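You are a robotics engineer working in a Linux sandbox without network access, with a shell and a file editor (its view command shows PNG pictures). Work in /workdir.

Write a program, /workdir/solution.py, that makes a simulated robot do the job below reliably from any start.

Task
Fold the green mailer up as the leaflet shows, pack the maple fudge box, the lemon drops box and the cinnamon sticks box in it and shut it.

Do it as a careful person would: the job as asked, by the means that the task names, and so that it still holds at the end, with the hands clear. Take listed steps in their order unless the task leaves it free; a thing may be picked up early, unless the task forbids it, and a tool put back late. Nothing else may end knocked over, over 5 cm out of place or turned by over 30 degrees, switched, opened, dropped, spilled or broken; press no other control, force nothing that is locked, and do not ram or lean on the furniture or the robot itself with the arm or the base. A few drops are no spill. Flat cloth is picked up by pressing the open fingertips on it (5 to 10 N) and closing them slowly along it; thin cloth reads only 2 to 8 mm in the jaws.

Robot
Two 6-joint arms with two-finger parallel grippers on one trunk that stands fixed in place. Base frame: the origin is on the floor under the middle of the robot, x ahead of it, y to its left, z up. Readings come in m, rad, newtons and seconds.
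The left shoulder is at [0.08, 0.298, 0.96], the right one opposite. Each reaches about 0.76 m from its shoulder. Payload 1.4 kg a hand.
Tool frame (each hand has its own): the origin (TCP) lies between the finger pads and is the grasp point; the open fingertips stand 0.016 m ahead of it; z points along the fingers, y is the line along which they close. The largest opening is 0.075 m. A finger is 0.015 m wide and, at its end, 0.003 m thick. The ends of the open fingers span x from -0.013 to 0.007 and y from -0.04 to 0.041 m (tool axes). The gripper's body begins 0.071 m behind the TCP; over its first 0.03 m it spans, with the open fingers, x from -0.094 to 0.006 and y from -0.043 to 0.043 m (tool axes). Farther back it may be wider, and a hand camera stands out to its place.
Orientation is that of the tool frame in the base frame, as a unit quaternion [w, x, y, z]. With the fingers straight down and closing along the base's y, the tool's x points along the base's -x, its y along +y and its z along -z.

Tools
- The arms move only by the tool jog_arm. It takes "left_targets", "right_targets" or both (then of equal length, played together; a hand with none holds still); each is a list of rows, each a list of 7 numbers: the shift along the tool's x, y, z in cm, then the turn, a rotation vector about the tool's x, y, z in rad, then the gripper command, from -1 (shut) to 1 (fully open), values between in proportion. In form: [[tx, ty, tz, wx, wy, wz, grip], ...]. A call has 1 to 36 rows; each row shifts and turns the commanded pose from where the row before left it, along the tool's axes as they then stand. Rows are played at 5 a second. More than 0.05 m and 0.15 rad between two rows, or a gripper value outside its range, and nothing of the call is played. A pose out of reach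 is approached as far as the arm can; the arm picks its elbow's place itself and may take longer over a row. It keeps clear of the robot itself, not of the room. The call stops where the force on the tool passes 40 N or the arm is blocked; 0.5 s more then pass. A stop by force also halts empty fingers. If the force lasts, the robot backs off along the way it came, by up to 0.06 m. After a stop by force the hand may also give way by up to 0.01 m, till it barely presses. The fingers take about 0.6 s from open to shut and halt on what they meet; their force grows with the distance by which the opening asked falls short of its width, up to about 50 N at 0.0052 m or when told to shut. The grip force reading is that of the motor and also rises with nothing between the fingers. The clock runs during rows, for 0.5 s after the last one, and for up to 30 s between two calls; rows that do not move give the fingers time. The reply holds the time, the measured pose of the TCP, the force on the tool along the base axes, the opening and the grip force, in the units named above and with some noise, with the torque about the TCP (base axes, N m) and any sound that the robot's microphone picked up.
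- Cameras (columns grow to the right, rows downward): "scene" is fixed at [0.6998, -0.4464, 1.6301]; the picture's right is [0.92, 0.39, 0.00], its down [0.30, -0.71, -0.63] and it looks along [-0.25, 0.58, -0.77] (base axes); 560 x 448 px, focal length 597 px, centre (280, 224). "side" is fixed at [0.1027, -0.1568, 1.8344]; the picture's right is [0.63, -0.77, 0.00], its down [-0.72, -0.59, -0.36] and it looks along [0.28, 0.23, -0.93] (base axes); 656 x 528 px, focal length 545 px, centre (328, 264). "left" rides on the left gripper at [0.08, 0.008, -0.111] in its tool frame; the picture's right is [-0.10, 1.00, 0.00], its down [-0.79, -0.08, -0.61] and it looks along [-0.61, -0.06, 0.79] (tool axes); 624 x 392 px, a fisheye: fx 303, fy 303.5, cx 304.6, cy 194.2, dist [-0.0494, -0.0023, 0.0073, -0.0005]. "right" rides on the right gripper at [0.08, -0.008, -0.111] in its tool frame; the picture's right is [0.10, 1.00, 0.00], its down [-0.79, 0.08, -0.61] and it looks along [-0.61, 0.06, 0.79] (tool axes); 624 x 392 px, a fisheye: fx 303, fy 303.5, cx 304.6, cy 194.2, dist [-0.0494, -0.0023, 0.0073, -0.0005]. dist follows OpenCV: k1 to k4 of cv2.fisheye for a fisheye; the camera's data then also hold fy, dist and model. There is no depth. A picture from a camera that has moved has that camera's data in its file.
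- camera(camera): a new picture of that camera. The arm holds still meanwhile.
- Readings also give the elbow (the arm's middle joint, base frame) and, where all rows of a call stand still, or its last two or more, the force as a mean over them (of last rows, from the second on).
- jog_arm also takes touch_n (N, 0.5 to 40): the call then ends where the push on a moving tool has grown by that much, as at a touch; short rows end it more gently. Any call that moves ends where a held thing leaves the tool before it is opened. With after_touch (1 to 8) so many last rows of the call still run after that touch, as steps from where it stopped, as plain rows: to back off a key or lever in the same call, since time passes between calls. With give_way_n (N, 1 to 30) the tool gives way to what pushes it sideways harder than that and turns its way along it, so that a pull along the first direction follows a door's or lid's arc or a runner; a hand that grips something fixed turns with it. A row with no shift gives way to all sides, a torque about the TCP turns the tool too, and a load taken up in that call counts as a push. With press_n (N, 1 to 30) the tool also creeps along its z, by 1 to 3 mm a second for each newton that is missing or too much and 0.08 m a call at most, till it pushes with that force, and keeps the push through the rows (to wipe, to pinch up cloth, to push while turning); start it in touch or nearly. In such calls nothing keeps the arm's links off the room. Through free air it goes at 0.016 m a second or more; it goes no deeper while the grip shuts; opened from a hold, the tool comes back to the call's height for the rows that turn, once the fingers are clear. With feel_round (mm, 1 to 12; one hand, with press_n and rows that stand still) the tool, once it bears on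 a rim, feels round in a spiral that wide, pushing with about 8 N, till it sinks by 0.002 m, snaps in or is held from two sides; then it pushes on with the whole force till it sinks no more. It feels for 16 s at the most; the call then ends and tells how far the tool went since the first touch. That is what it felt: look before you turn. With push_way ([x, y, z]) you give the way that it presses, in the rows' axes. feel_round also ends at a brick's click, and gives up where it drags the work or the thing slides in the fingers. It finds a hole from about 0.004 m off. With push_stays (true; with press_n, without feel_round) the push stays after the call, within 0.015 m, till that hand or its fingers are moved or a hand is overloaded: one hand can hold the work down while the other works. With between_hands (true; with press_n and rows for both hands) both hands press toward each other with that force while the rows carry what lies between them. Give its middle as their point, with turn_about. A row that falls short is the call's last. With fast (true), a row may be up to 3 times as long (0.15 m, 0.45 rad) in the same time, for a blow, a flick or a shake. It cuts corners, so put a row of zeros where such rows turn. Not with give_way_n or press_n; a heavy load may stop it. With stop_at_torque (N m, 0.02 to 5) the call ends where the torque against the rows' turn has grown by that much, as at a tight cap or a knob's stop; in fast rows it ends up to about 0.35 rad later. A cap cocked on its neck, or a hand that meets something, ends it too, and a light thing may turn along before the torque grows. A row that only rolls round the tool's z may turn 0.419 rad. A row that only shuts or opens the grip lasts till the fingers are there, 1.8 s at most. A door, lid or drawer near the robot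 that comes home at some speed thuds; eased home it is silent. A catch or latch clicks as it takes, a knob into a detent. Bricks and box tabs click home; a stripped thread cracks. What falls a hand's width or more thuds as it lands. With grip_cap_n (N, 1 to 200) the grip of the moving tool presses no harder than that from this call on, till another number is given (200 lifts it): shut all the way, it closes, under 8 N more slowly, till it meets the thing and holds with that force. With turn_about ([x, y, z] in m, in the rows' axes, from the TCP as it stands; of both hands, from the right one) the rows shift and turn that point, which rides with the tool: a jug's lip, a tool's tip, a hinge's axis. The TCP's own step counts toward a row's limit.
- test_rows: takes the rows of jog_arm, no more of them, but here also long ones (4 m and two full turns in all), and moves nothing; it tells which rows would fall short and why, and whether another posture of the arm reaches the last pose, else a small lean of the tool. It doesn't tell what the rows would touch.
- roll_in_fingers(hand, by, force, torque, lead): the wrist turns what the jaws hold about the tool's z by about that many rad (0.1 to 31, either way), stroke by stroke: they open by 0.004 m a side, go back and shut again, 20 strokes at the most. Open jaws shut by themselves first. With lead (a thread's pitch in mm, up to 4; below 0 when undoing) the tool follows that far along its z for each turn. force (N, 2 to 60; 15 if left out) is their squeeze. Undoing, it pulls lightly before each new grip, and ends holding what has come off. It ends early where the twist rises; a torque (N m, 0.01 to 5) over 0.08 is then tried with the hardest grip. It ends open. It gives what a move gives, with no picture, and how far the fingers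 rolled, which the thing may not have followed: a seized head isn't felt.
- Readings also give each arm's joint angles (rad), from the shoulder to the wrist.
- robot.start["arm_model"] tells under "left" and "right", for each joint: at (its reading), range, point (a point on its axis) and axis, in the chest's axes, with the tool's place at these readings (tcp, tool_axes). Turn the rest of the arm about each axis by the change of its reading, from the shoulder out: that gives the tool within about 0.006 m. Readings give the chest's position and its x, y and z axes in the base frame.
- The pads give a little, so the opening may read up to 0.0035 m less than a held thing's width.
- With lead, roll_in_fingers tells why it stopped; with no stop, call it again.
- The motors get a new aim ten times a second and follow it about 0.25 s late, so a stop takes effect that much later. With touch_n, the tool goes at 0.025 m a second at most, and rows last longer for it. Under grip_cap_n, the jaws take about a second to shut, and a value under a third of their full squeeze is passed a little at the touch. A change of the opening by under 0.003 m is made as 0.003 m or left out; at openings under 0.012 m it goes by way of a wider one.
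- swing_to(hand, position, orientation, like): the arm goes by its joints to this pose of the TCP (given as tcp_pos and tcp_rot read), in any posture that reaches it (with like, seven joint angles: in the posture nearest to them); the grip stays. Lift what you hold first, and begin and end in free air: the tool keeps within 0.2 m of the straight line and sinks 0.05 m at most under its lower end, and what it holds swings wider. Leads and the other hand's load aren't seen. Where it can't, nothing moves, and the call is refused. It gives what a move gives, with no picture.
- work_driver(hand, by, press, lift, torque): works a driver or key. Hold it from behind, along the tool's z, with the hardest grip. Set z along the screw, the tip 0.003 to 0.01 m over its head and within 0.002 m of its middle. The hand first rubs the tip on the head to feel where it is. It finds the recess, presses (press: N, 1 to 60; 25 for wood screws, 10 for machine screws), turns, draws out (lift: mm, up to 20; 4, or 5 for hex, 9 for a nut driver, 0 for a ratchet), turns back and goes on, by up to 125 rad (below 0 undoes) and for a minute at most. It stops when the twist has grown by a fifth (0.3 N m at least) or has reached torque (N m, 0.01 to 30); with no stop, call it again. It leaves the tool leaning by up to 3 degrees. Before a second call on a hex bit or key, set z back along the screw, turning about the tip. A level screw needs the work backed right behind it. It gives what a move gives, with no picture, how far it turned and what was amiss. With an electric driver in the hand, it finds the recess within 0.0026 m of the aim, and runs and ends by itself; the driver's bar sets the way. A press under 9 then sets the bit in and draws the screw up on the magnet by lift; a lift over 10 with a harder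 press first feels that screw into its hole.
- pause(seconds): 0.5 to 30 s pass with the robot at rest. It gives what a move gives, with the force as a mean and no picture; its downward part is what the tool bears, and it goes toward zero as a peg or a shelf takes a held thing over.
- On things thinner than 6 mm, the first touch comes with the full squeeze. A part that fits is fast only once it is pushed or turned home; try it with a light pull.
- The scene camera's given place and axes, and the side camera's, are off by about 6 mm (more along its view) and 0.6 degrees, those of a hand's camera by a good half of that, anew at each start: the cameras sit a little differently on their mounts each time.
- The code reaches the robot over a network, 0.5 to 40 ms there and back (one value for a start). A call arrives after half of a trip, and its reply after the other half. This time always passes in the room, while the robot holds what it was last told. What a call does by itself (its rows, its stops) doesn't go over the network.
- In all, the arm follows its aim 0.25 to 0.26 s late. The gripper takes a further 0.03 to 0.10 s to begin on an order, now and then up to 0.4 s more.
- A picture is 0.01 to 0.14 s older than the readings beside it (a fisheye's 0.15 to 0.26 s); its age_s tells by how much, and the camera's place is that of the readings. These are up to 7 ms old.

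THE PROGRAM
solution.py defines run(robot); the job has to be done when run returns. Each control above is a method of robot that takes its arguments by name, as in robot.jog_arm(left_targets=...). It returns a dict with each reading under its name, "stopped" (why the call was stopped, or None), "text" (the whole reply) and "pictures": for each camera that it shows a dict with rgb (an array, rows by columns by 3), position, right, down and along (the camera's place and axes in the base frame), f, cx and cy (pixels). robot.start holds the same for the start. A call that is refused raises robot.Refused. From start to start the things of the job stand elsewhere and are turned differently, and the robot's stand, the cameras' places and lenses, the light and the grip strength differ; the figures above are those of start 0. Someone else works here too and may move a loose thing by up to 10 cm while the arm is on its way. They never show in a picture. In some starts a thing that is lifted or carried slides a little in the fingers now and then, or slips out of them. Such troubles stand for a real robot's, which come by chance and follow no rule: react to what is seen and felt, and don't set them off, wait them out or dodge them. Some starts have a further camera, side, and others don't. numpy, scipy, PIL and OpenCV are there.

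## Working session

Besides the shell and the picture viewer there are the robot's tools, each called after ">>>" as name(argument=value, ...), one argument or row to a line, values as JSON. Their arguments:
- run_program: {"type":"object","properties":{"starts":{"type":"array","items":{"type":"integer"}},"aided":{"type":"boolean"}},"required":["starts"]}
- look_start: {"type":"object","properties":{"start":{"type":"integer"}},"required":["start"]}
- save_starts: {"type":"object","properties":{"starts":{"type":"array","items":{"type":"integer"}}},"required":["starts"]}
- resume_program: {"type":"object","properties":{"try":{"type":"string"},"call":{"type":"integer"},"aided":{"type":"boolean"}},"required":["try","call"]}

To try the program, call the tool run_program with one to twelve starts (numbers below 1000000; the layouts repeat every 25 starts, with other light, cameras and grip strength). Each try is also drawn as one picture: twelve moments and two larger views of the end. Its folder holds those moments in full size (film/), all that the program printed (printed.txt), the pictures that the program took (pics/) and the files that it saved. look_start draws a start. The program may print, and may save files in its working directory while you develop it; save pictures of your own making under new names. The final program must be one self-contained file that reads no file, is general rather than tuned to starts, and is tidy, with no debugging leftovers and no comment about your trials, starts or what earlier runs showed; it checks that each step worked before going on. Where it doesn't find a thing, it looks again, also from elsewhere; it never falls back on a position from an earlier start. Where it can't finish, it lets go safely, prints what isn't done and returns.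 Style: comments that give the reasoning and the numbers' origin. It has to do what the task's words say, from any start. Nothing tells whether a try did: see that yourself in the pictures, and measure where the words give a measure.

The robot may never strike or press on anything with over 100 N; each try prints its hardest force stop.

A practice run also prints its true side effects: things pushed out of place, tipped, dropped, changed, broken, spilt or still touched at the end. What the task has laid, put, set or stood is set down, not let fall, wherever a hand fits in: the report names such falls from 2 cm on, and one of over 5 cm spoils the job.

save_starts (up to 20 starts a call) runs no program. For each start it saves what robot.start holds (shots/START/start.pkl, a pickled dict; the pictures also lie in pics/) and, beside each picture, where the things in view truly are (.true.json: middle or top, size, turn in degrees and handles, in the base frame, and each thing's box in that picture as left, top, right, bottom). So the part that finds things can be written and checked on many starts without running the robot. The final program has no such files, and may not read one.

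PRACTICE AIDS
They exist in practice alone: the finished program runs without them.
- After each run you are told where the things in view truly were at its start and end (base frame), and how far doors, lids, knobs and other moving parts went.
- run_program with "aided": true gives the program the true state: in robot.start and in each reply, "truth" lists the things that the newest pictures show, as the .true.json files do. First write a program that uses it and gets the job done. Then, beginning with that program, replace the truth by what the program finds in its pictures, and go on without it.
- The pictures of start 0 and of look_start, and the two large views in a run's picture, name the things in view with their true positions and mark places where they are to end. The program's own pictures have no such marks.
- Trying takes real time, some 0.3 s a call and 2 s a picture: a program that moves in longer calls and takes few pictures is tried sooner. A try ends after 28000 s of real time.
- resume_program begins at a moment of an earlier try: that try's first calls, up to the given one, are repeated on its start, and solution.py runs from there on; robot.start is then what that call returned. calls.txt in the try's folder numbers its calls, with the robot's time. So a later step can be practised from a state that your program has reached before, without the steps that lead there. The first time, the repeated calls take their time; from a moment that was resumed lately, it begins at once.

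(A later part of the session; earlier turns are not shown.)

View /workdir/v/scene0.png

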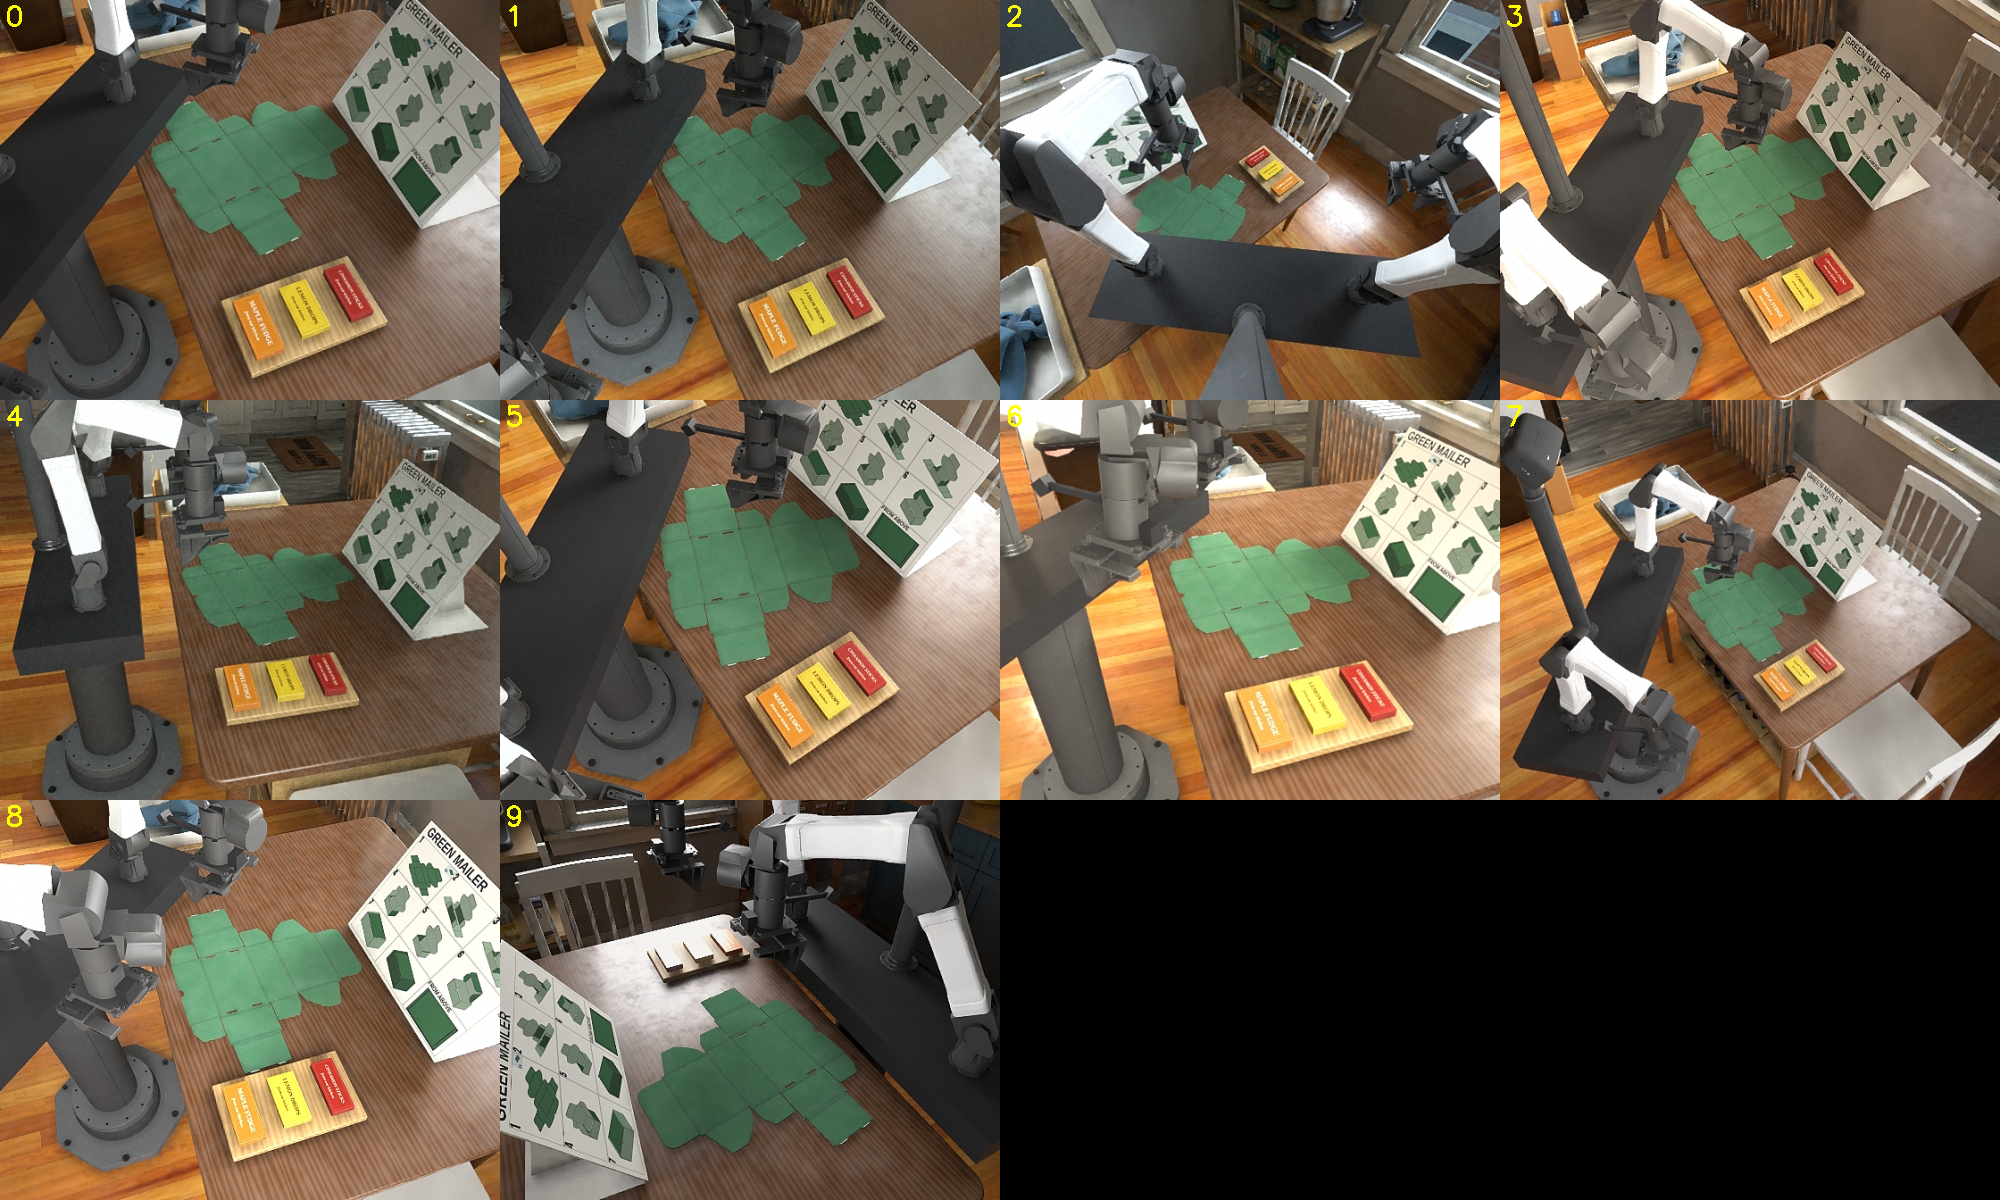

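View /workdir/v/side0.png

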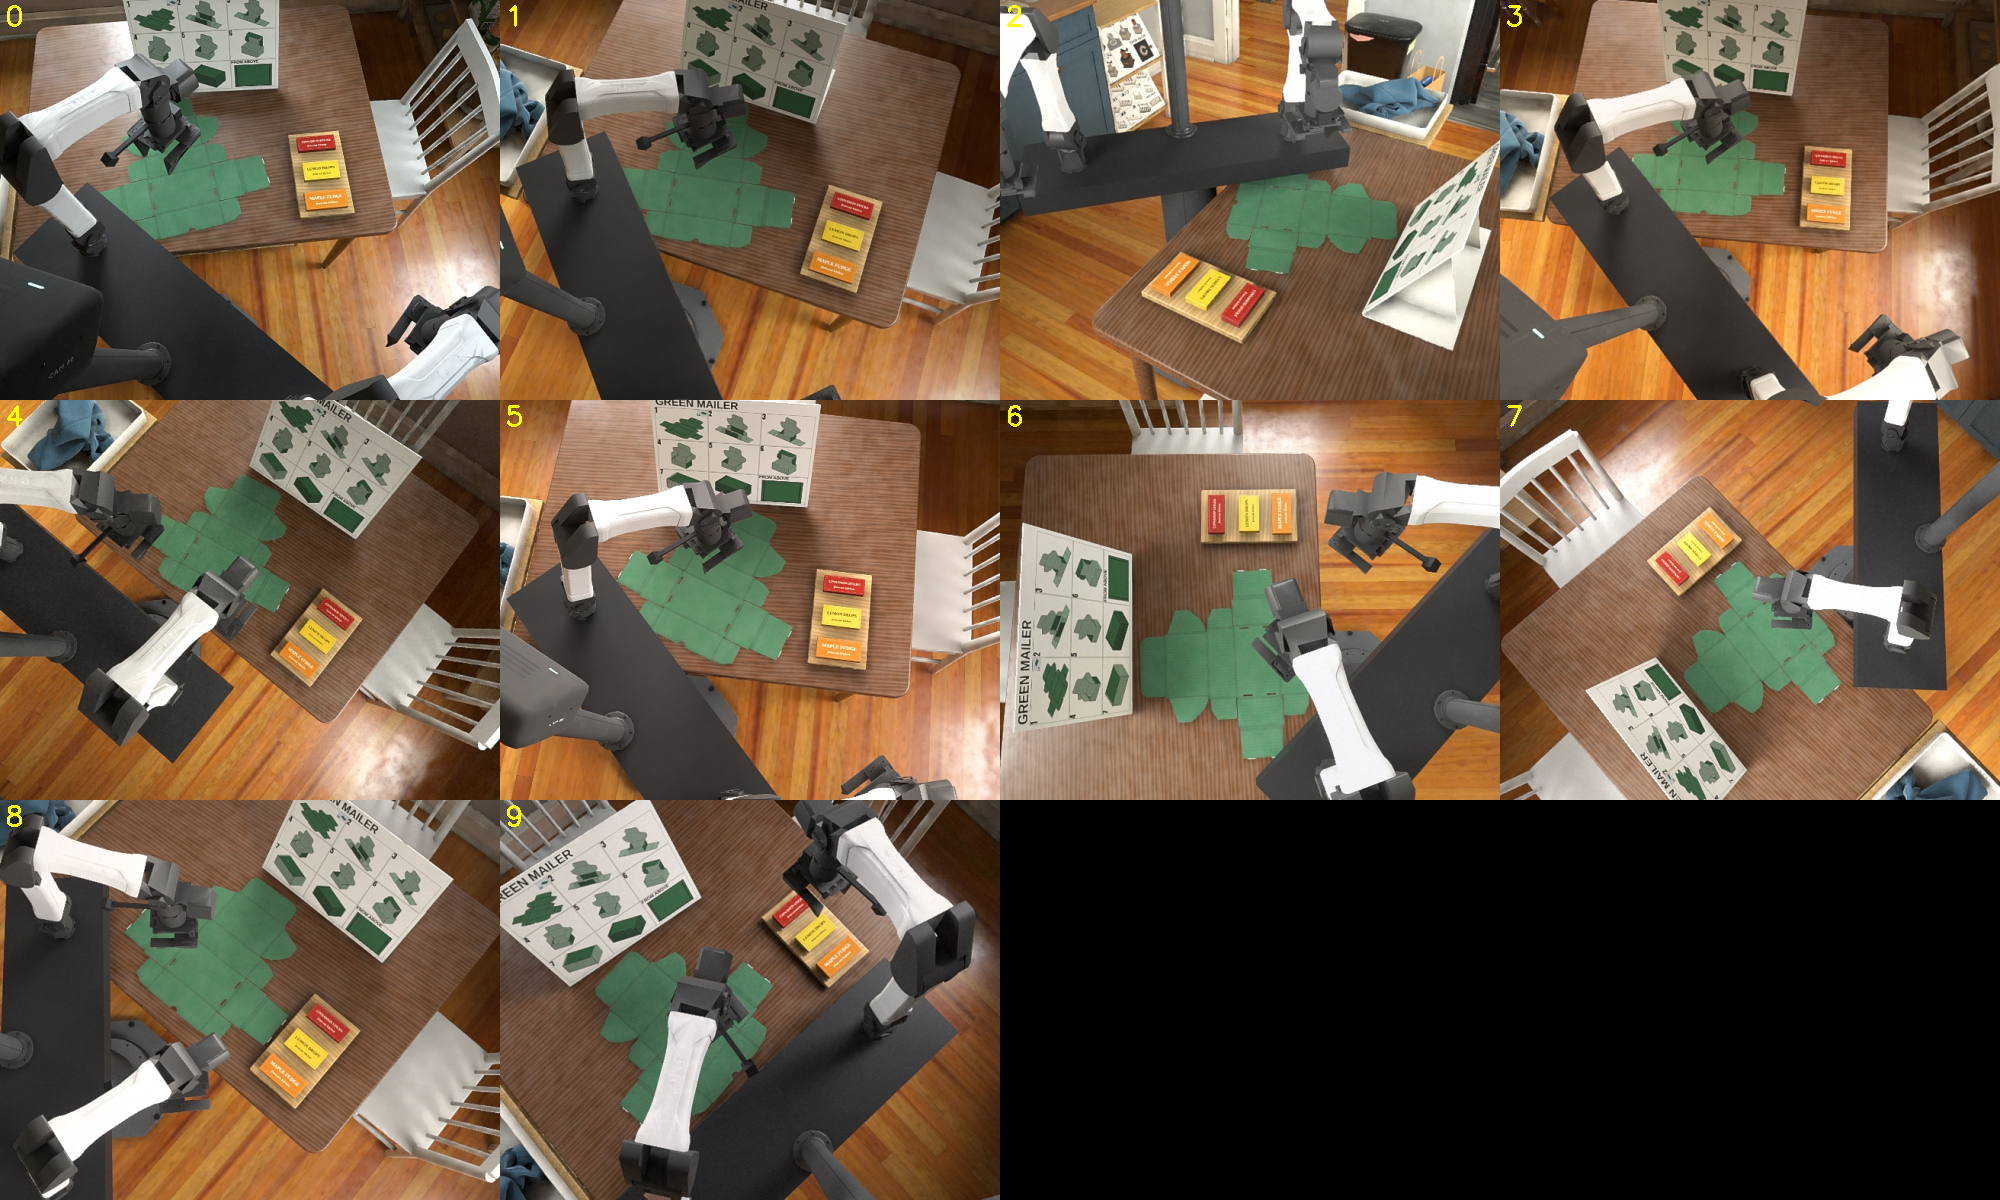

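View /workdir/v/scene1.png

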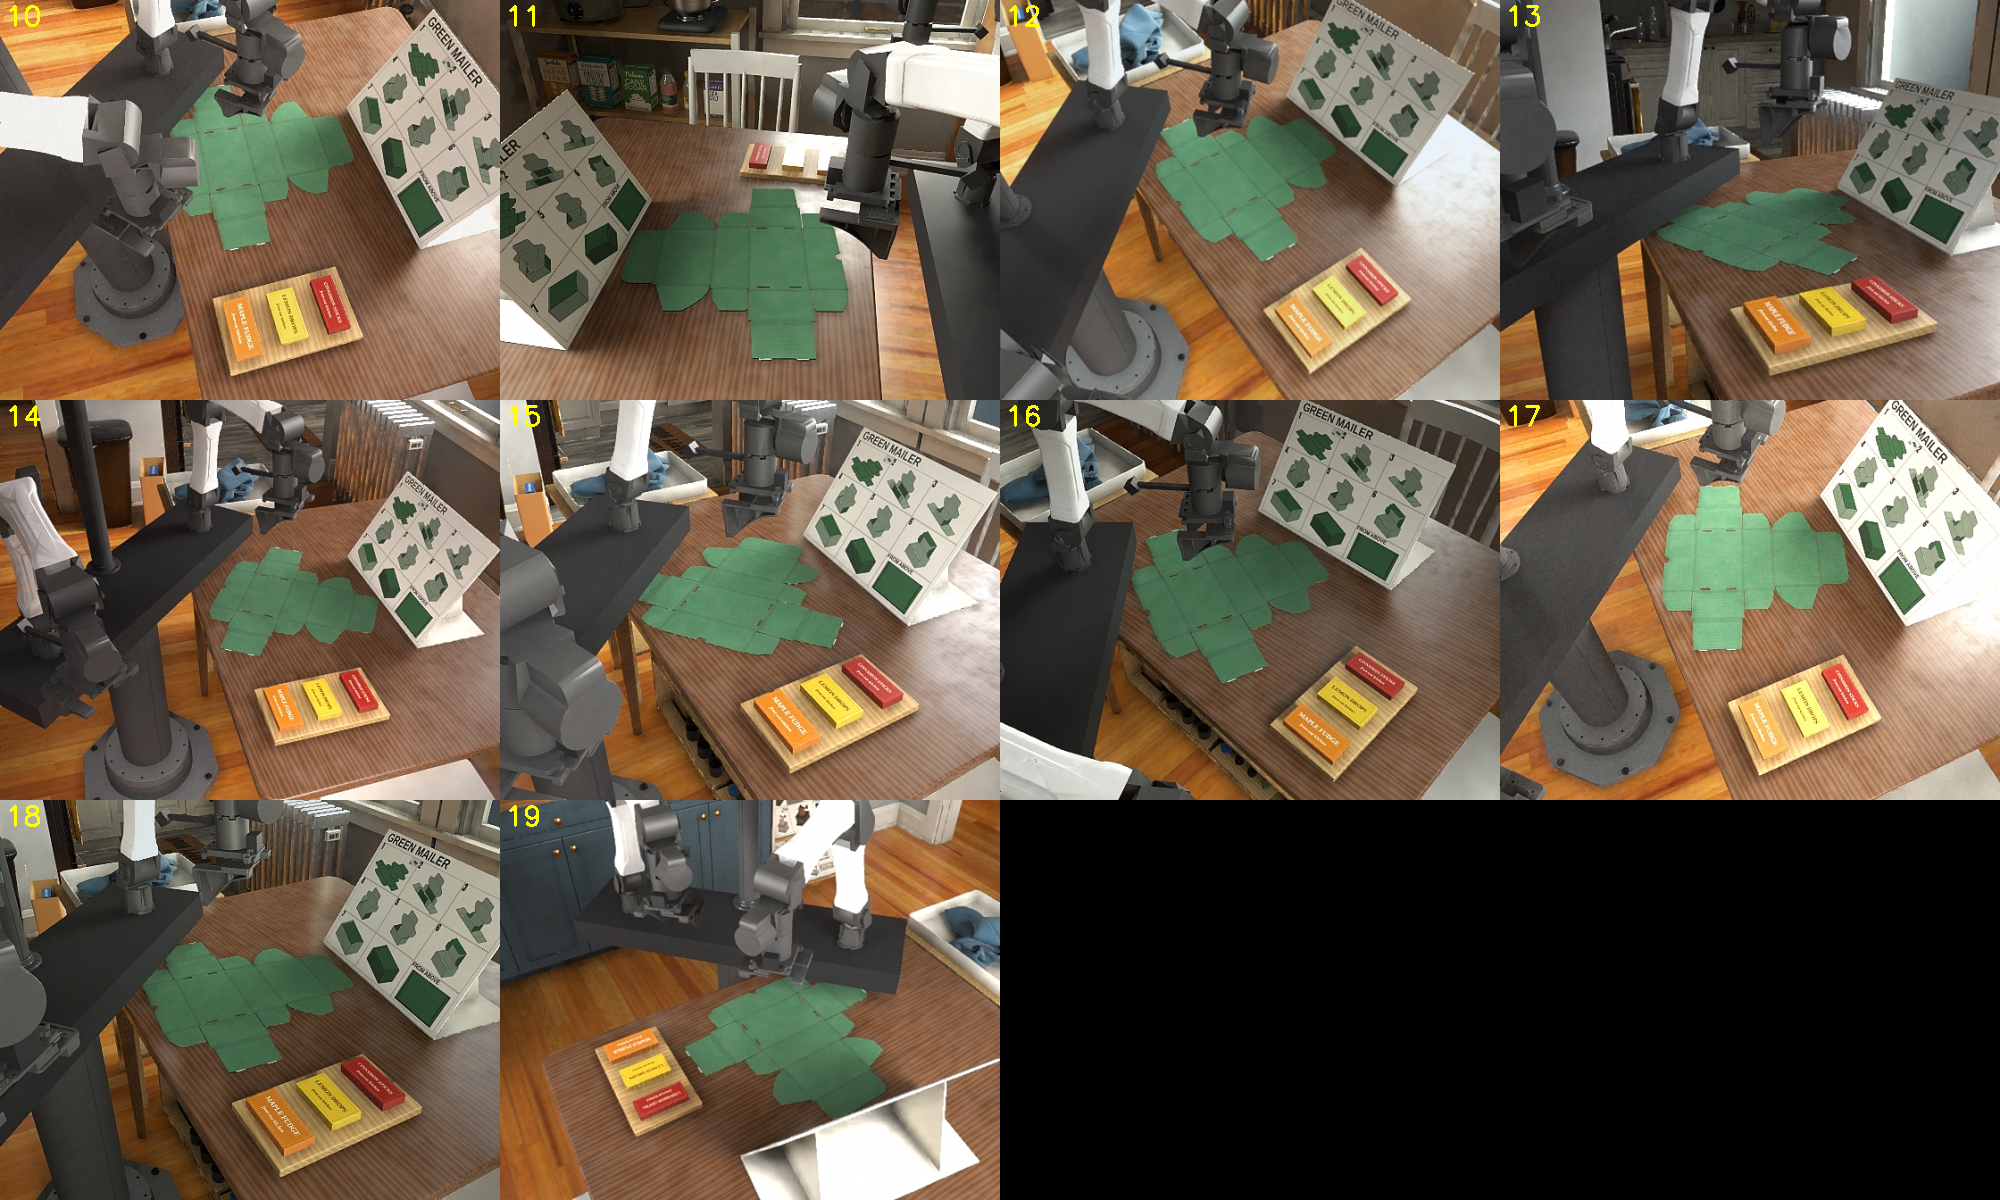

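```bash
cd /workdir; python3 -c "
import importlib.metadata as m
print(sorted((d.metadata['Name'],d.version) for d in m.distributions()))"
```

```text
[('PyOpenGL', '3.1.10'), ('absl-py', '2.2.2'), ('etils', '1.12.0'), ('fsspec', '2024.12.0'), ('glfw', '2.10.0'), ('importlib_resources', '6.4.4'), ('mujoco', '3.10.0'), ('numpy', '2.3.5'), ('opencv-python-headless', '4.12.0.88'), ('pillow', '12.3.0'), ('scipy', '1.16.1'), ('typing_extensions', '4.15.0'), ('zipp', '3.21.0')]
```

>>> save_starts(
  starts=[20,21,22,23,24,25,26,27,28,29,30,31,32,33,34,35,36,37,38,39],
)

```text
shots/20: start.pkl, pics/000_scene.true.json, pics/000_right.true.json, pics/000_left.true.json, pics/000_side.true.json
shots/21: start.pkl, pics/000_scene.true.json, pics/000_right.true.json, pics/000_left.true.json, pics/000_side.true.json
shots/22: start.pkl, pics/000_scene.true.json, pics/000_right.true.json, pics/000_left.true.json, pics/000_side.true.json
shots/23: start.pkl, pics/000_scene.true.json, pics/000_right.true.json, pics/000_left.true.json, pics/000_side.true.json
shots/24: start.pkl, pics/000_scene.true.json, pics/000_right.true.json, pics/000_left.true.json, pics/000_side.true.json
shots/25: start.pkl, pics/000_scene.true.json, pics/000_right.true.json, pics/000_left.true.json, pics/000_side.true.json
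shots/26: start.pkl, pics/000_scene.true.json, pics/000_right.true.json, pics/000_left.true.json, pics/000_side.true.json
shots/27: start.pkl, pics/000_scene.true.json, pics/000_right.true.json, pics/000_left.true.json, pics/000_side.true.json
shots/28: start.pkl, pics/000_scene.true.json, pics/000_right.true.json, pics/000_left.true.json, pics/000_side.true.json
shots/29: start.pkl, pics/000_scene.true.json, pics/000_right.true.json, pics/000_left.true.json, pics/000_side.true.json
shots/30: start.pkl, pics/000_scene.true.json, pics/000_right.true.json, pics/000_left.true.json, pics/000_side.true.json
shots/31: start.pkl, pics/000_scene.true.json, pics/000_right.true.json, pics/000_left.true.json, pics/000_side.true.json
shots/32: start.pkl, pics/000_scene.true.json, pics/000_right.true.json, pics/000_left.true.json, pics/000_side.true.json
shots/33: start.pkl, pics/000_scene.true.json, pics/000_right.true.json, pics/000_left.true.json, pics/000_side.true.json
shots/34: start.pkl, pics/000_scene.true.json, pics/000_right.true.json, pics/000_left.true.json, pics/000_side.true.json
shots/35: start.pkl, pics/000_scene.true.json, pics/000_right.true.json, pics/000_left.true.json, pics/000_side.true.json
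shots/36: start.pkl, pics/000_scene.true.json, pics/000_right.true.json, pics/000_left.true.json, pics/000_side.true.json
shots/37: start.pkl, pics/000_scene.true.json, pics/000_right.true.json, pics/000_left.true.json, pics/000_side.true.json
shots/38: start.pkl, pics/000_scene.true.json, pics/000_right.true.json, pics/000_left.true.json, pics/000_side.true.json
shots/39: start.pkl, pics/000_scene.true.json, pics/000_right.true.json, pics/000_left.true.json, pics/000_side.true.json
```

```bash
cd /workdir; cat > tt.py <<'E'
import json,pickle,numpy as np,glob
def truth(i):
    d={}
    for f in glob.glob(f'shots/{i}/pics/*.true.json'):
        for t in json.load(open(f))['things']: d[t['name']]=t
    return d
def start(i): return pickle.load(open(f'shots/{i}/start.pkl','rb'))
E
python3 -c "
from tt import *
names=set()
for i in range(40):
    d=truth(i); names|=set(d); s=start(i)
    m=d['green mailer']
    print(i,m['centre'],m['size'],m['yaw'],d['green mailer inside']['size'],[ (d[k]['centre'],d[k]['size'],d[k]['yaw']) for k in ['maple fudge box','lemon drops box','cinnamon sticks box']], 'side' in s['pictures'])
print(names)
"
```

```text
0 [0.325, 0.269, 0.751] [0.186, 0.113, 0.003] -36.0 [0.142, 0.086] [([0.546, -0.062, 0.774], [0.115, 0.052, 0.016], -45.0), ([0.608, 0.0, 0.774], [0.1, 0.054, 0.016], -45.0), ([0.67, 0.062, 0.774], [0.108, 0.045, 0.016], -45.0)] True
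1 [0.329, 0.19, 0.751] [0.186, 0.113, 0.003] -35.0 [0.142, 0.086] [([0.546, -0.133, 0.774], [0.115, 0.052, 0.016], -45.0), ([0.608, -0.071, 0.774], [0.1, 0.054, 0.016], -45.0), ([0.67, -0.008, 0.774], [0.108, 0.045, 0.016], -45.0)] True
2 [0.242, 0.212, 0.751] [0.186, 0.113, 0.003] -25.0 [0.142, 0.086] [([0.44, -0.098, 0.774], [0.115, 0.052, 0.016], -45.0), ([0.502, -0.035, 0.774], [0.1, 0.054, 0.016], -45.0), ([0.564, 0.027, 0.774], [0.108, 0.045, 0.016], -45.0)] True
3 [0.318, 0.235, 0.751] [0.186, 0.113, 0.003] -44.0 [0.142, 0.086] [([0.511, -0.098, 0.774], [0.115, 0.052, 0.016], -45.0), ([0.573, -0.035, 0.774], [0.1, 0.054, 0.016], -45.0), ([0.635, 0.027, 0.774], [0.108, 0.045, 0.016], -45.0)] True
4 [0.417, -0.141, 0.751] [0.186, 0.113, 0.003] -80.0 [0.142, 0.086] [([0.342, -0.53, 0.774], [0.115, 0.052, 0.016], -90.0), ([0.43, -0.53, 0.774], [0.1, 0.054, 0.016], -90.0), ([0.518, -0.53, 0.774], [0.108, 0.045, 0.016], -90.0)] True
5 [0.312, 0.151, 0.751] [0.186, 0.113, 0.003] -65.0 [0.142, 0.086] [([0.51, -0.168, 0.774], [0.115, 0.052, 0.016], -45.0), ([0.573, -0.106, 0.774], [0.1, 0.054, 0.016], -45.0), ([0.635, -0.044, 0.774], [0.108, 0.045, 0.016], -45.0)] True
6 [0.353, 0.23, 0.751] [0.186, 0.113, 0.003] -42.0 [0.142, 0.086] [([0.581, -0.098, 0.774], [0.115, 0.052, 0.016], -45.0), ([0.643, -0.035, 0.774], [0.1, 0.054, 0.016], -45.0), ([0.706, 0.027, 0.774], [0.108, 0.045, 0.016], -45.0)] True
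7 [0.385, 0.273, 0.751] [0.186, 0.113, 0.003] -49.0 [0.142, 0.086] [([0.581, -0.027, 0.774], [0.115, 0.052, 0.016], -45.0), ([0.643, 0.035, 0.774], [0.1, 0.054, 0.016], -45.0), ([0.706, 0.097, 0.774], [0.108, 0.045, 0.016], -45.0)] True
8 [0.401, 0.186, 0.751] [0.186, 0.113, 0.003] -44.0 [0.142, 0.086] [([0.581, -0.098, 0.774], [0.115, 0.052, 0.016], -45.0), ([0.643, -0.035, 0.774], [0.1, 0.054, 0.016], -45.0), ([0.706, 0.027, 0.774], [0.108, 0.045, 0.016], -45.0)] True
9 [0.317, 0.04, 0.751] [0.186, 0.113, 0.003] -82.0 [0.142, 0.086] [([0.242, -0.38, 0.774], [0.115, 0.052, 0.016], -90.0), ([0.33, -0.38, 0.774], [0.1, 0.054, 0.016], -90.0), ([0.418, -0.38, 0.774], [0.108, 0.045, 0.016], -90.0)] True
10 [0.303, 0.209, 0.751] [0.186, 0.113, 0.003] -48.0 [0.142, 0.086] [([0.546, -0.133, 0.774], [0.115, 0.052, 0.016], -45.0), ([0.608, -0.071, 0.774], [0.1, 0.054, 0.016], -45.0), ([0.67, -0.009, 0.774], [0.108, 0.045, 0.016], -45.0)] True
11 [0.431, -0.176, 0.751] [0.186, 0.113, 0.003] -81.0 [0.142, 0.086] [([0.342, -0.53, 0.774], [0.115, 0.052, 0.016], -90.0), ([0.43, -0.53, 0.774], [0.1, 0.054, 0.016], -90.0), ([0.518, -0.53, 0.774], [0.108, 0.045, 0.016], -90.0)] True
12 [0.345, 0.248, 0.751] [0.186, 0.113, 0.003] -46.0 [0.142, 0.086] [([0.581, -0.098, 0.774], [0.115, 0.052, 0.016], -45.0), ([0.643, -0.035, 0.774], [0.1, 0.054, 0.016], -45.0), ([0.706, 0.027, 0.774], [0.108, 0.045, 0.016], -45.0)] True
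13 [0.28, 0.19, 0.751] [0.186, 0.113, 0.003] -17.0 [0.142, 0.086] [([0.475, -0.133, 0.774], [0.115, 0.052, 0.016], -45.0), ([0.537, -0.071, 0.774], [0.1, 0.054, 0.016], -45.0), ([0.6, -0.009, 0.774], [0.108, 0.045, 0.016], -45.0)] True
14 [0.319, 0.226, 0.751] [0.186, 0.113, 0.003] -78.0 [0.142, 0.086] [([0.546, -0.133, 0.774], [0.115, 0.052, 0.016], -45.0), ([0.608, -0.071, 0.774], [0.1, 0.054, 0.016], -45.0), ([0.67, -0.008, 0.774], [0.108, 0.045, 0.016], -45.0)] True
15 [0.323, 0.206, 0.751] [0.186, 0.113, 0.003] -7.0 [0.142, 0.086] [([0.511, -0.098, 0.774], [0.115, 0.052, 0.016], -45.0), ([0.573, -0.035, 0.774], [0.1, 0.054, 0.016], -45.0), ([0.635, 0.027, 0.774], [0.108, 0.045, 0.016], -45.0)] True
16 [0.317, 0.299, 0.751] [0.186, 0.113, 0.003] -65.0 [0.142, 0.086] [([0.546, -0.062, 0.774], [0.115, 0.052, 0.016], -45.0), ([0.608, 0.0, 0.774], [0.1, 0.054, 0.016], -45.0), ([0.67, 0.062, 0.774], [0.108, 0.045, 0.016], -45.0)] True
17 [0.339, 0.254, 0.751] [0.186, 0.113, 0.003] -68.0 [0.142, 0.086] [([0.581, -0.098, 0.774], [0.115, 0.052, 0.016], -45.0), ([0.643, -0.035, 0.774], [0.1, 0.054, 0.016], -45.0), ([0.706, 0.027, 0.774], [0.108, 0.045, 0.016], -45.0)] True
18 [0.288, 0.154, 0.751] [0.186, 0.113, 0.003] -52.0 [0.142, 0.086] [([0.511, -0.168, 0.774], [0.115, 0.052, 0.016], -45.0), ([0.573, -0.106, 0.774], [0.1, 0.054, 0.016], -45.0), ([0.635, -0.044, 0.774], [0.108, 0.045, 0.016], -45.0)] True
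19 [0.283, 0.173, 0.751] [0.186, 0.113, 0.003] -41.0 [0.142, 0.086] [([0.475, -0.133, 0.774], [0.115, 0.052, 0.016], -45.0), ([0.537, -0.071, 0.774], [0.1, 0.054, 0.016], -45.0), ([0.6, -0.009, 0.774], [0.108, 0.045, 0.016], -45.0)] True
20 [0.322, 0.164, 0.751] [0.186, 0.113, 0.003] -16.0 [0.142, 0.086] [([0.51, -0.168, 0.774], [0.115, 0.052, 0.016], -45.0), ([0.573, -0.106, 0.774], [0.1, 0.054, 0.016], -45.0), ([0.635, -0.044, 0.774], [0.108, 0.045, 0.016], -45.0)] True
21 [0.309, 0.282, 0.751] [0.186, 0.113, 0.003] -40.0 [0.142, 0.086] [([0.546, -0.062, 0.774], [0.115, 0.052, 0.016], -45.0), ([0.608, 0.0, 0.774], [0.1, 0.054, 0.016], -45.0), ([0.67, 0.062, 0.774], [0.108, 0.045, 0.016], -45.0)] True
22 [0.337, 0.199, 0.751] [0.186, 0.113, 0.003] -20.0 [0.142, 0.086] [([0.546, -0.133, 0.774], [0.115, 0.052, 0.016], -45.0), ([0.608, -0.071, 0.774], [0.1, 0.054, 0.016], -45.0), ([0.67, -0.009, 0.774], [0.108, 0.045, 0.016], -45.0)] True
23 [0.388, 0.165, 0.751] [0.186, 0.113, 0.003] -69.0 [0.142, 0.086] [([0.546, -0.133, 0.774], [0.115, 0.052, 0.016], -45.0), ([0.608, -0.071, 0.774], [0.1, 0.054, 0.016], -45.0), ([0.67, -0.009, 0.774], [0.108, 0.045, 0.016], -45.0)] True
24 [0.355, 0.204, 0.751] [0.186, 0.113, 0.003] -64.0 [0.142, 0.086] [([0.546, -0.133, 0.774], [0.115, 0.052, 0.016], -45.0), ([0.608, -0.071, 0.774], [0.1, 0.054, 0.016], -45.0), ([0.67, -0.009, 0.774], [0.108, 0.045, 0.016], -45.0)] True
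25 [0.325, 0.269, 0.751] [0.186, 0.113, 0.003] -36.0 [0.142, 0.086] [([0.546, -0.062, 0.774], [0.115, 0.052, 0.016], -45.0), ([0.608, 0.0, 0.774], [0.1, 0.054, 0.016], -45.0), ([0.67, 0.062, 0.774], [0.108, 0.045, 0.016], -45.0)] True
26 [0.329, 0.19, 0.751] [0.186, 0.113, 0.003] -35.0 [0.142, 0.086] [([0.546, -0.133, 0.774], [0.115, 0.052, 0.016], -45.0), ([0.608, -0.071, 0.774], [0.1, 0.054, 0.016], -45.0), ([0.67, -0.009, 0.774], [0.108, 0.045, 0.016], -45.0)] True
27 [0.242, 0.212, 0.751] [0.186, 0.113, 0.003] -25.0 [0.142, 0.086] [([0.44, -0.098, 0.774], [0.115, 0.052, 0.016], -45.0), ([0.502, -0.035, 0.774], [0.1, 0.054, 0.016], -45.0), ([0.564, 0.027, 0.774], [0.108, 0.045, 0.016], -45.0)] True
28 [0.318, 0.235, 0.751] [0.186, 0.113, 0.003] -44.0 [0.142, 0.086] [([0.511, -0.098, 0.774], [0.115, 0.052, 0.016], -45.0), ([0.573, -0.035, 0.774], [0.1, 0.054, 0.016], -45.0), ([0.635, 0.027, 0.774], [0.108, 0.045, 0.016], -45.0)] True
29 [0.417, -0.141, 0.751] [0.186, 0.113, 0.003] -80.0 [0.142, 0.086] [([0.342, -0.53, 0.774], [0.115, 0.052, 0.016], -90.0), ([0.43, -0.53, 0.774], [0.1, 0.054, 0.016], -90.0), ([0.518, -0.53, 0.774], [0.108, 0.045, 0.016], -90.0)] True
30 [0.312, 0.151, 0.751] [0.186, 0.113, 0.003] -65.0 [0.142, 0.086] [([0.51, -0.168, 0.774], [0.115, 0.052, 0.016], -45.0), ([0.573, -0.106, 0.774], [0.1, 0.054, 0.016], -45.0), ([0.635, -0.044, 0.774], [0.108, 0.045, 0.016], -45.0)] True
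31 [0.353, 0.23, 0.751] [0.186, 0.113, 0.003] -42.0 [0.142, 0.086] [([0.581, -0.098, 0.774], [0.115, 0.052, 0.016], -45.0), ([0.643, -0.035, 0.774], [0.1, 0.054, 0.016], -45.0), ([0.706, 0.027, 0.774], [0.108, 0.045, 0.016], -45.0)] True
32 [0.385, 0.273, 0.751] [0.186, 0.113, 0.003] -49.0 [0.142, 0.086] [([0.581, -0.027, 0.774], [0.115, 0.052, 0.016], -45.0), ([0.643, 0.035, 0.774], [0.1, 0.054, 0.016], -45.0), ([0.706, 0.097, 0.774], [0.108, 0.045, 0.016], -45.0)] True
33 [0.401, 0.186, 0.751] [0.186, 0.113, 0.003] -44.0 [0.142, 0.086] [([0.581, -0.098, 0.774], [0.115, 0.052, 0.016], -45.0), ([0.643, -0.035, 0.774], [0.1, 0.054, 0.016], -45.0), ([0.706, 0.027, 0.774], [0.108, 0.045, 0.016], -45.0)] True
34 [0.317, 0.04, 0.751] [0.186, 0.113, 0.003] -82.0 [0.142, 0.086] [([0.242, -0.38, 0.774], [0.115, 0.052, 0.016], -90.0), ([0.33, -0.38, 0.774], [0.1, 0.054, 0.016], -90.0), ([0.418, -0.38, 0.774], [0.108, 0.045, 0.016], -90.0)] True
35 [0.303, 0.209, 0.751] [0.186, 0.113, 0.003] -48.0 [0.142, 0.086] [([0.546, -0.133, 0.774], [0.115, 0.052, 0.016], -45.0), ([0.608, -0.071, 0.774], [0.1, 0.054, 0.016], -45.0), ([0.67, -0.009, 0.774], [0.108, 0.045, 0.016], -45.0)] True
36 [0.431, -0.176, 0.751] [0.186, 0.113, 0.003] -81.0 [0.142, 0.086] [([0.342, -0.53, 0.774], [0.115, 0.052, 0.016], -90.0), ([0.43, -0.53, 0.774], [0.1, 0.054, 0.016], -90.0), ([0.518, -0.53, 0.774], [0.108, 0.045, 0.016], -90.0)] True
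37 [0.344, 0.248, 0.751] [0.186, 0.113, 0.003] -46.0 [0.142, 0.086] [([0.581, -0.098, 0.774], [0.115, 0.052, 0.016], -45.0), ([0.643, -0.035, 0.774], [0.1, 0.054, 0.016], -45.0), ([0.706, 0.027, 0.774], [0.108, 0.045, 0.016], -45.0)] True
38 [0.28, 0.19, 0.751] [0.186, 0.113, 0.003] -17.0 [0.142, 0.086] [([0.475, -0.133, 0.774], [0.115, 0.052, 0.016], -45.0), ([0.537, -0.071, 0.774], [0.1, 0.054, 0.016], -45.0), ([0.6, -0.008, 0.774], [0.108, 0.045, 0.016], -45.0)] True
39 [0.319, 0.226, 0.751] [0.186, 0.113, 0.003] -78.0 [0.142, 0.086] [([0.546, -0.133, 0.774], [0.115, 0.052, 0.016], -45.0), ([0.608, -0.071, 0.774], [0.1, 0.054, 0.016], -45.0), ([0.67, -0.009, 0.774], [0.108, 0.045, 0.016], -45.0)] True
{'green mailer inside', 'green mailer right front ear', 'presents board', 'green mailer left inner wall', 'green mailer', 'green mailer right back ear', 'green mailer front wall', 'lemon drops box', 'green mailer right inner wall', 'green mailer left wall top', 'green mailer right outer wall', 'green mailer left front ear', 'green mailer left back ear', 'green mailer back wall', 'green mailer right wall top', 'cinnamon sticks box', 'green mailer lid', 'green mailer left outer wall', 'green mailer left lid wing', 'maple fudge box', 'green mailer right lid wing'}
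```

```bash
cd /workdir; python3 -c "
import cv2,numpy as np
im=cv2.imread('shots/6/pics/000_side.png')
c=im[150:440,0:190]
c=cv2.rotate(c,cv2.ROTATE_90_CLOCKWISE)
cv2.imwrite('v/leaf.png',cv2.resize(c,None,fx=5,fy=5,interpolation=cv2.INTER_CUBIC))
"
```

```text
(no output)
```

View /workdir/v/leaf.png

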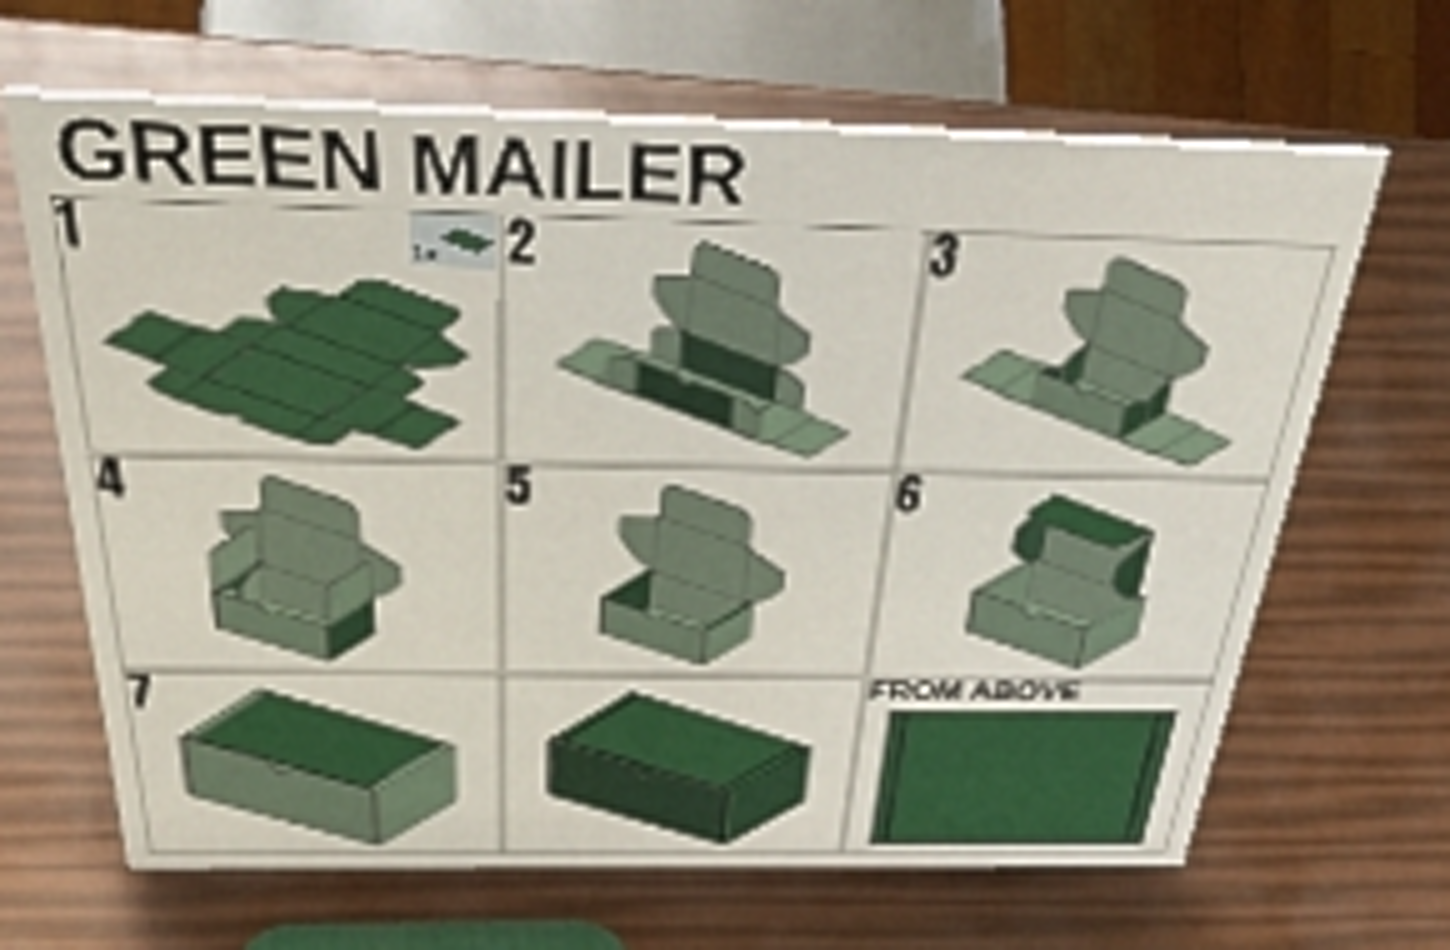

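```bash
cd /workdir; python3 -c "
from tt import *
from collections import defaultdict
A=defaultdict(lambda: defaultdict(list))
for i in range(25):
    d=truth(i); m=d['green mailer']
    a=np.array(d['green mailer right outer wall']['centre'])-np.array(d['green mailer left outer wall']['centre'])
    y=np.arctan2(a[1],a[0]); c=np.array(m['centre'])
    R=np.array([[np.cos(y),np.sin(y),0],[-np.sin(y),np.cos(y),0],[0,0,1]])
    for k,t in d.items():
        if 'green mailer ' in k:
            for f in ['centre','pivot','top']:
                if f in t: A[k][f].append(R@(np.array(t[f])-c)*1000)
            if 'handles' in t: A[k]['handle'].append(R@(np.array(t['handles'][0])-c)*1000)
            if 'axis' in t: A[k]['axis'].append(R@np.array(t['axis'])); A[k]['so'].append(t['shut_open']); A[k]['now'].append([t['now']])
    if 'presents board' in d: print(d['presents board'])
for k in sorted(A): print(k,len(A[k]['centre']),{f:np.round(np.mean(v,0),1).tolist() for f,v in A[k].items() if len(v)})
for i in range(25):
    s=start(i); print(i,s['left_tcp_pos'],s['right_tcp_pos'],np.round(s['pictures']['scene']['position'],2),np.round(s['pictures']['side']['position'],2), s['pictures']['scene']['f'], s['pictures']['side']['f'])
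"
```

```text
{'name': 'presents board', 'centre': [0.33, -0.38, 0.758], 'size': [0.15, 0.26, 0.016], 'yaw': -90.0, 'tilt': 0, 'foot_top_z': [0.75, 0.766], 'box': [7, 45, 156, 232]}
{'name': 'presents board', 'centre': [0.43, -0.53, 0.758], 'size': [0.15, 0.26, 0.016], 'yaw': -90.0, 'tilt': 0, 'foot_top_z': [0.75, 0.766], 'box': [33, 154, 135, 269]}
green mailer back wall 25 {'centre': [0.0, 92.2, 0.0], 'pivot': [-0.1, 56.6, 0.0], 'axis': [1.0, 0.0, 0.0], 'so': [90.0, 0.0], 'now': [0.0]}
green mailer front wall 25 {'centre': [-0.1, -91.7, 0.0], 'pivot': [0.1, -56.6, 0.0], 'axis': [-1.0, -0.0, 0.0], 'so': [90.0, 0.0], 'now': [0.0]}
green mailer inside 0 {'top': [-0.0, 4.0, 2.0]}
green mailer left back ear 25 {'centre': [-115.2, 90.7, 0.0], 'pivot': [-90.0, 92.7, 0.0], 'handle': [-134.5, 86.8, 0.0], 'axis': [-0.0, 1.0, 0.0], 'so': [90.0, 0.0], 'now': [0.0]}
green mailer left front ear 22 {'centre': [-115.2, -90.6, 0.0], 'pivot': [-90.0, -92.7, 0.0], 'handle': [-134.4, -86.8, 0.0], 'axis': [-0.0, 1.0, 0.0], 'so': [90.0, 0.0], 'now': [0.0]}
green mailer left inner wall 11 {'centre': [-205.9, 0.3, 0.0], 'pivot': [-170.9, 0.2, 0.0], 'handle': [-233.4, 0.3, 0.0], 'axis': [-0.0, 1.0, 0.0], 'so': [90.0, 0.0], 'now': [0.0]}
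green mailer left lid wing 4 {'centre': [-108.3, 182.0, 0.0], 'pivot': [-82.0, 180.9, 0.0], 'handle': [-136.2, 192.8, 0.0], 'axis': [0.0, 1.0, 0.0], 'so': [90.0, 0.0], 'now': [0.0]}
green mailer left outer wall 25 {'centre': [-128.9, 0.0, 0.0], 'pivot': [-93.3, 0.0, 0.0], 'axis': [-0.0, 1.0, 0.0], 'so': [90.0, 0.0], 'now': [0.0]}
green mailer left wall top 20 {'centre': [-168.0, 0.1, 0.0], 'pivot': [-164.3, 0.0, 0.0], 'axis': [-0.0, 1.0, 0.0], 'so': [90.0, 0.0], 'now': [0.0]}
green mailer lid 13 {'centre': [-0.1, 182.5, 0.0], 'pivot': [-0.1, 127.4, 0.0], 'axis': [1.0, 0.0, 0.0], 'so': [90.0, 0.0], 'now': [0.0]}
green mailer right back ear 22 {'centre': [115.1, 90.7, 0.0], 'pivot': [89.9, 92.7, 0.0], 'handle': [134.4, 86.8, 0.0], 'axis': [0.0, -1.0, 0.0], 'so': [90.0, 0.0], 'now': [0.0]}
green mailer right front ear 24 {'centre': [115.1, -90.5, 0.0], 'pivot': [89.8, -92.7, 0.0], 'handle': [134.2, -86.7, 0.0], 'axis': [0.0, -1.0, 0.0], 'so': [90.0, 0.0], 'now': [0.0]}
green mailer right inner wall 9 {'centre': [206.0, 0.0, 0.0], 'pivot': [171.0, 0.4, 0.0], 'handle': [233.2, 0.2, 0.0], 'axis': [0.0, -1.0, 0.0], 'so': [90.0, 0.0], 'now': [0.0]}
green mailer right lid wing 3 {'centre': [108.1, 182.4, 0.0], 'pivot': [81.7, 180.8, 0.0], 'handle': [135.6, 192.8, 0.0], 'axis': [0.0, -1.0, 0.0], 'so': [90.0, 0.0], 'now': [0.0]}
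green mailer right outer wall 25 {'centre': [129.0, 0.0, 0.0], 'pivot': [93.3, 0.1, 0.0], 'axis': [0.0, -1.0, 0.0], 'so': [90.0, 0.0], 'now': [0.0]}
green mailer right wall top 20 {'centre': [167.8, 0.1, 0.0], 'pivot': [164.3, 0.0, 0.0], 'axis': [0.0, -1.0, 0.0], 'so': [90.0, 0.0], 'now': [0.0]}
0 [0.29, 0.268, 0.9939] [0.2984, -0.4011, 0.9567] [ 0.7  -0.45  1.63] [ 0.1  -0.16  1.83] 596.9 545.4
1 [0.3278, 0.2204, 0.9946] [0.2779, -0.4345, 0.9561] [ 0.61 -0.46  1.67] [ 0.22 -0.31  2.16] 524.7 725.3
2 [0.3103, 0.2483, 1.0163] [0.294, -0.4091, 0.9582] [0.02 0.01 1.48] [ 1.33 -0.16  1.68] 221.8 725.3
3 [0.3216, 0.2334, 0.96] [0.2926, -0.4145, 0.9576] [ 0.65 -0.71  1.9 ] [ 0.2  -0.11  1.86] 615.4 483.1
4 [0.271, -0.0032, 0.9634] [0.262, -0.2944, 0.9599] [ 0.19 -1.32  1.52] [ 0.26 -0.41  1.8 ] 615.4 449.7
5 [0.3439, 0.1958, 0.96] [0.2705, -0.4519, 1.0022] [ 0.51 -0.48  1.69] [ 0.16 -0.24  2.18] 566.3 725.3
6 [0.2902, 0.1677, 0.9845] [0.3216, -0.0934, 0.9609] [ 0.79 -0.54  1.35] [0.36 0.26 1.82] 542.1 535.7
7 [0.3154, 0.2353, 0.9605] [0.2982, -0.3965, 0.9588] [ 0.65 -0.95  2.25] [0.45 0.46 2.22] 615.4 648.4
8 [0.317, 0.2346, 0.9603] [0.315, -0.1077, 0.9609] [ 0.75 -0.38  1.56] [ 0.49 -0.21  2.1 ] 505.0 698.3
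9 [0.2707, -0.0232, 0.9636] [0.3293, -0.376, 0.9851] [0.65 0.56 1.45] [ 0.18 -0.02  1.8 ] 460.7 536.6
10 [0.3294, 0.2182, 0.9598] [0.3154, -0.1067, 0.9616] [ 0.68 -0.34  1.64] [ 0.31 -0.16  2.14] 508.2 673.6
11 [0.2695, -0.0178, 0.963] [0.1558, -0.5329, 0.9933] [0.38 0.52 1.39] [ 0.18 -0.54  1.75] 520.9 451.1
12 [0.3202, 0.2341, 0.9604] [0.293, -0.4174, 0.9957] [ 0.57 -0.5   1.67] [ 0.07 -0.33  2.15] 553.3 725.3
13 [0.3419, 0.1969, 0.9598] [0.2815, -0.4298, 0.9555] [ 0.7  -0.74  1.19] [0.76 0.64 1.55] 615.4 561.3
14 [0.3268, 0.2218, 0.9902] [0.284, -0.4258, 0.9568] [ 0.86 -0.85  1.68] [ 0.22 -0.24  1.82] 615.4 589.2
15 [0.3453, 0.1927, 0.9602] [0.2855, -0.4204, 0.9563] [ 0.6  -0.69  1.42] [ 0.31 -0.06  1.88] 615.4 541.9
16 [0.3094, 0.2462, 0.9589] [0.3018, -0.3926, 0.9572] [ 0.42 -0.54  1.63] [0.43 0.38 2.24] 607.4 589.0
17 [0.3309, 0.2695, 1.0221] [0.2928, -0.416, 0.9926] [ 0.67 -0.4   1.7 ] [ 0.04 -0.21  2.17] 563.1 725.3
18 [0.2988, 0.1453, 0.9934] [0.2709, -0.4497, 1.0031] [ 0.63 -0.73  1.38] [ 0.18 -0.27  2.18] 602.1 725.3
19 [0.3505, 0.1828, 0.9612] [0.2564, -0.0849, 0.9905] [1.22 0.37 1.71] [ 0.39 -0.15  1.74] 615.4 494.5
20 [0.3014, 0.1416, 0.9828] [0.2723, -0.4489, 0.9583] [ 0.75 -0.51  1.6 ] [ 0.1  -0.11  1.85] 574.8 598.2
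21 [0.3184, 0.2367, 1.0062] [0.3, -0.3952, 0.958] [ 0.67 -0.58  1.5 ] [0.33 0.41 1.87] 589.2 477.8
22 [0.3472, 0.1899, 0.9604] [0.2843, -0.4348, 0.9956] [ 0.84 -0.53  1.51] [ 0.15 -0.21  1.84] 578.5 677.7
23 [0.3017, 0.1408, 0.9607] [0.2736, -0.4407, 0.9882] [ 0.53 -0.9   1.79] [ 0.45 -0.14  1.84] 615.4 489.2
24 [0.3462, 0.1901, 0.961] [0.3125, -0.1133, 0.9602] [ 0.61 -0.37  1.64] [0.57 0.32 1.78] 518.1 485.5
```

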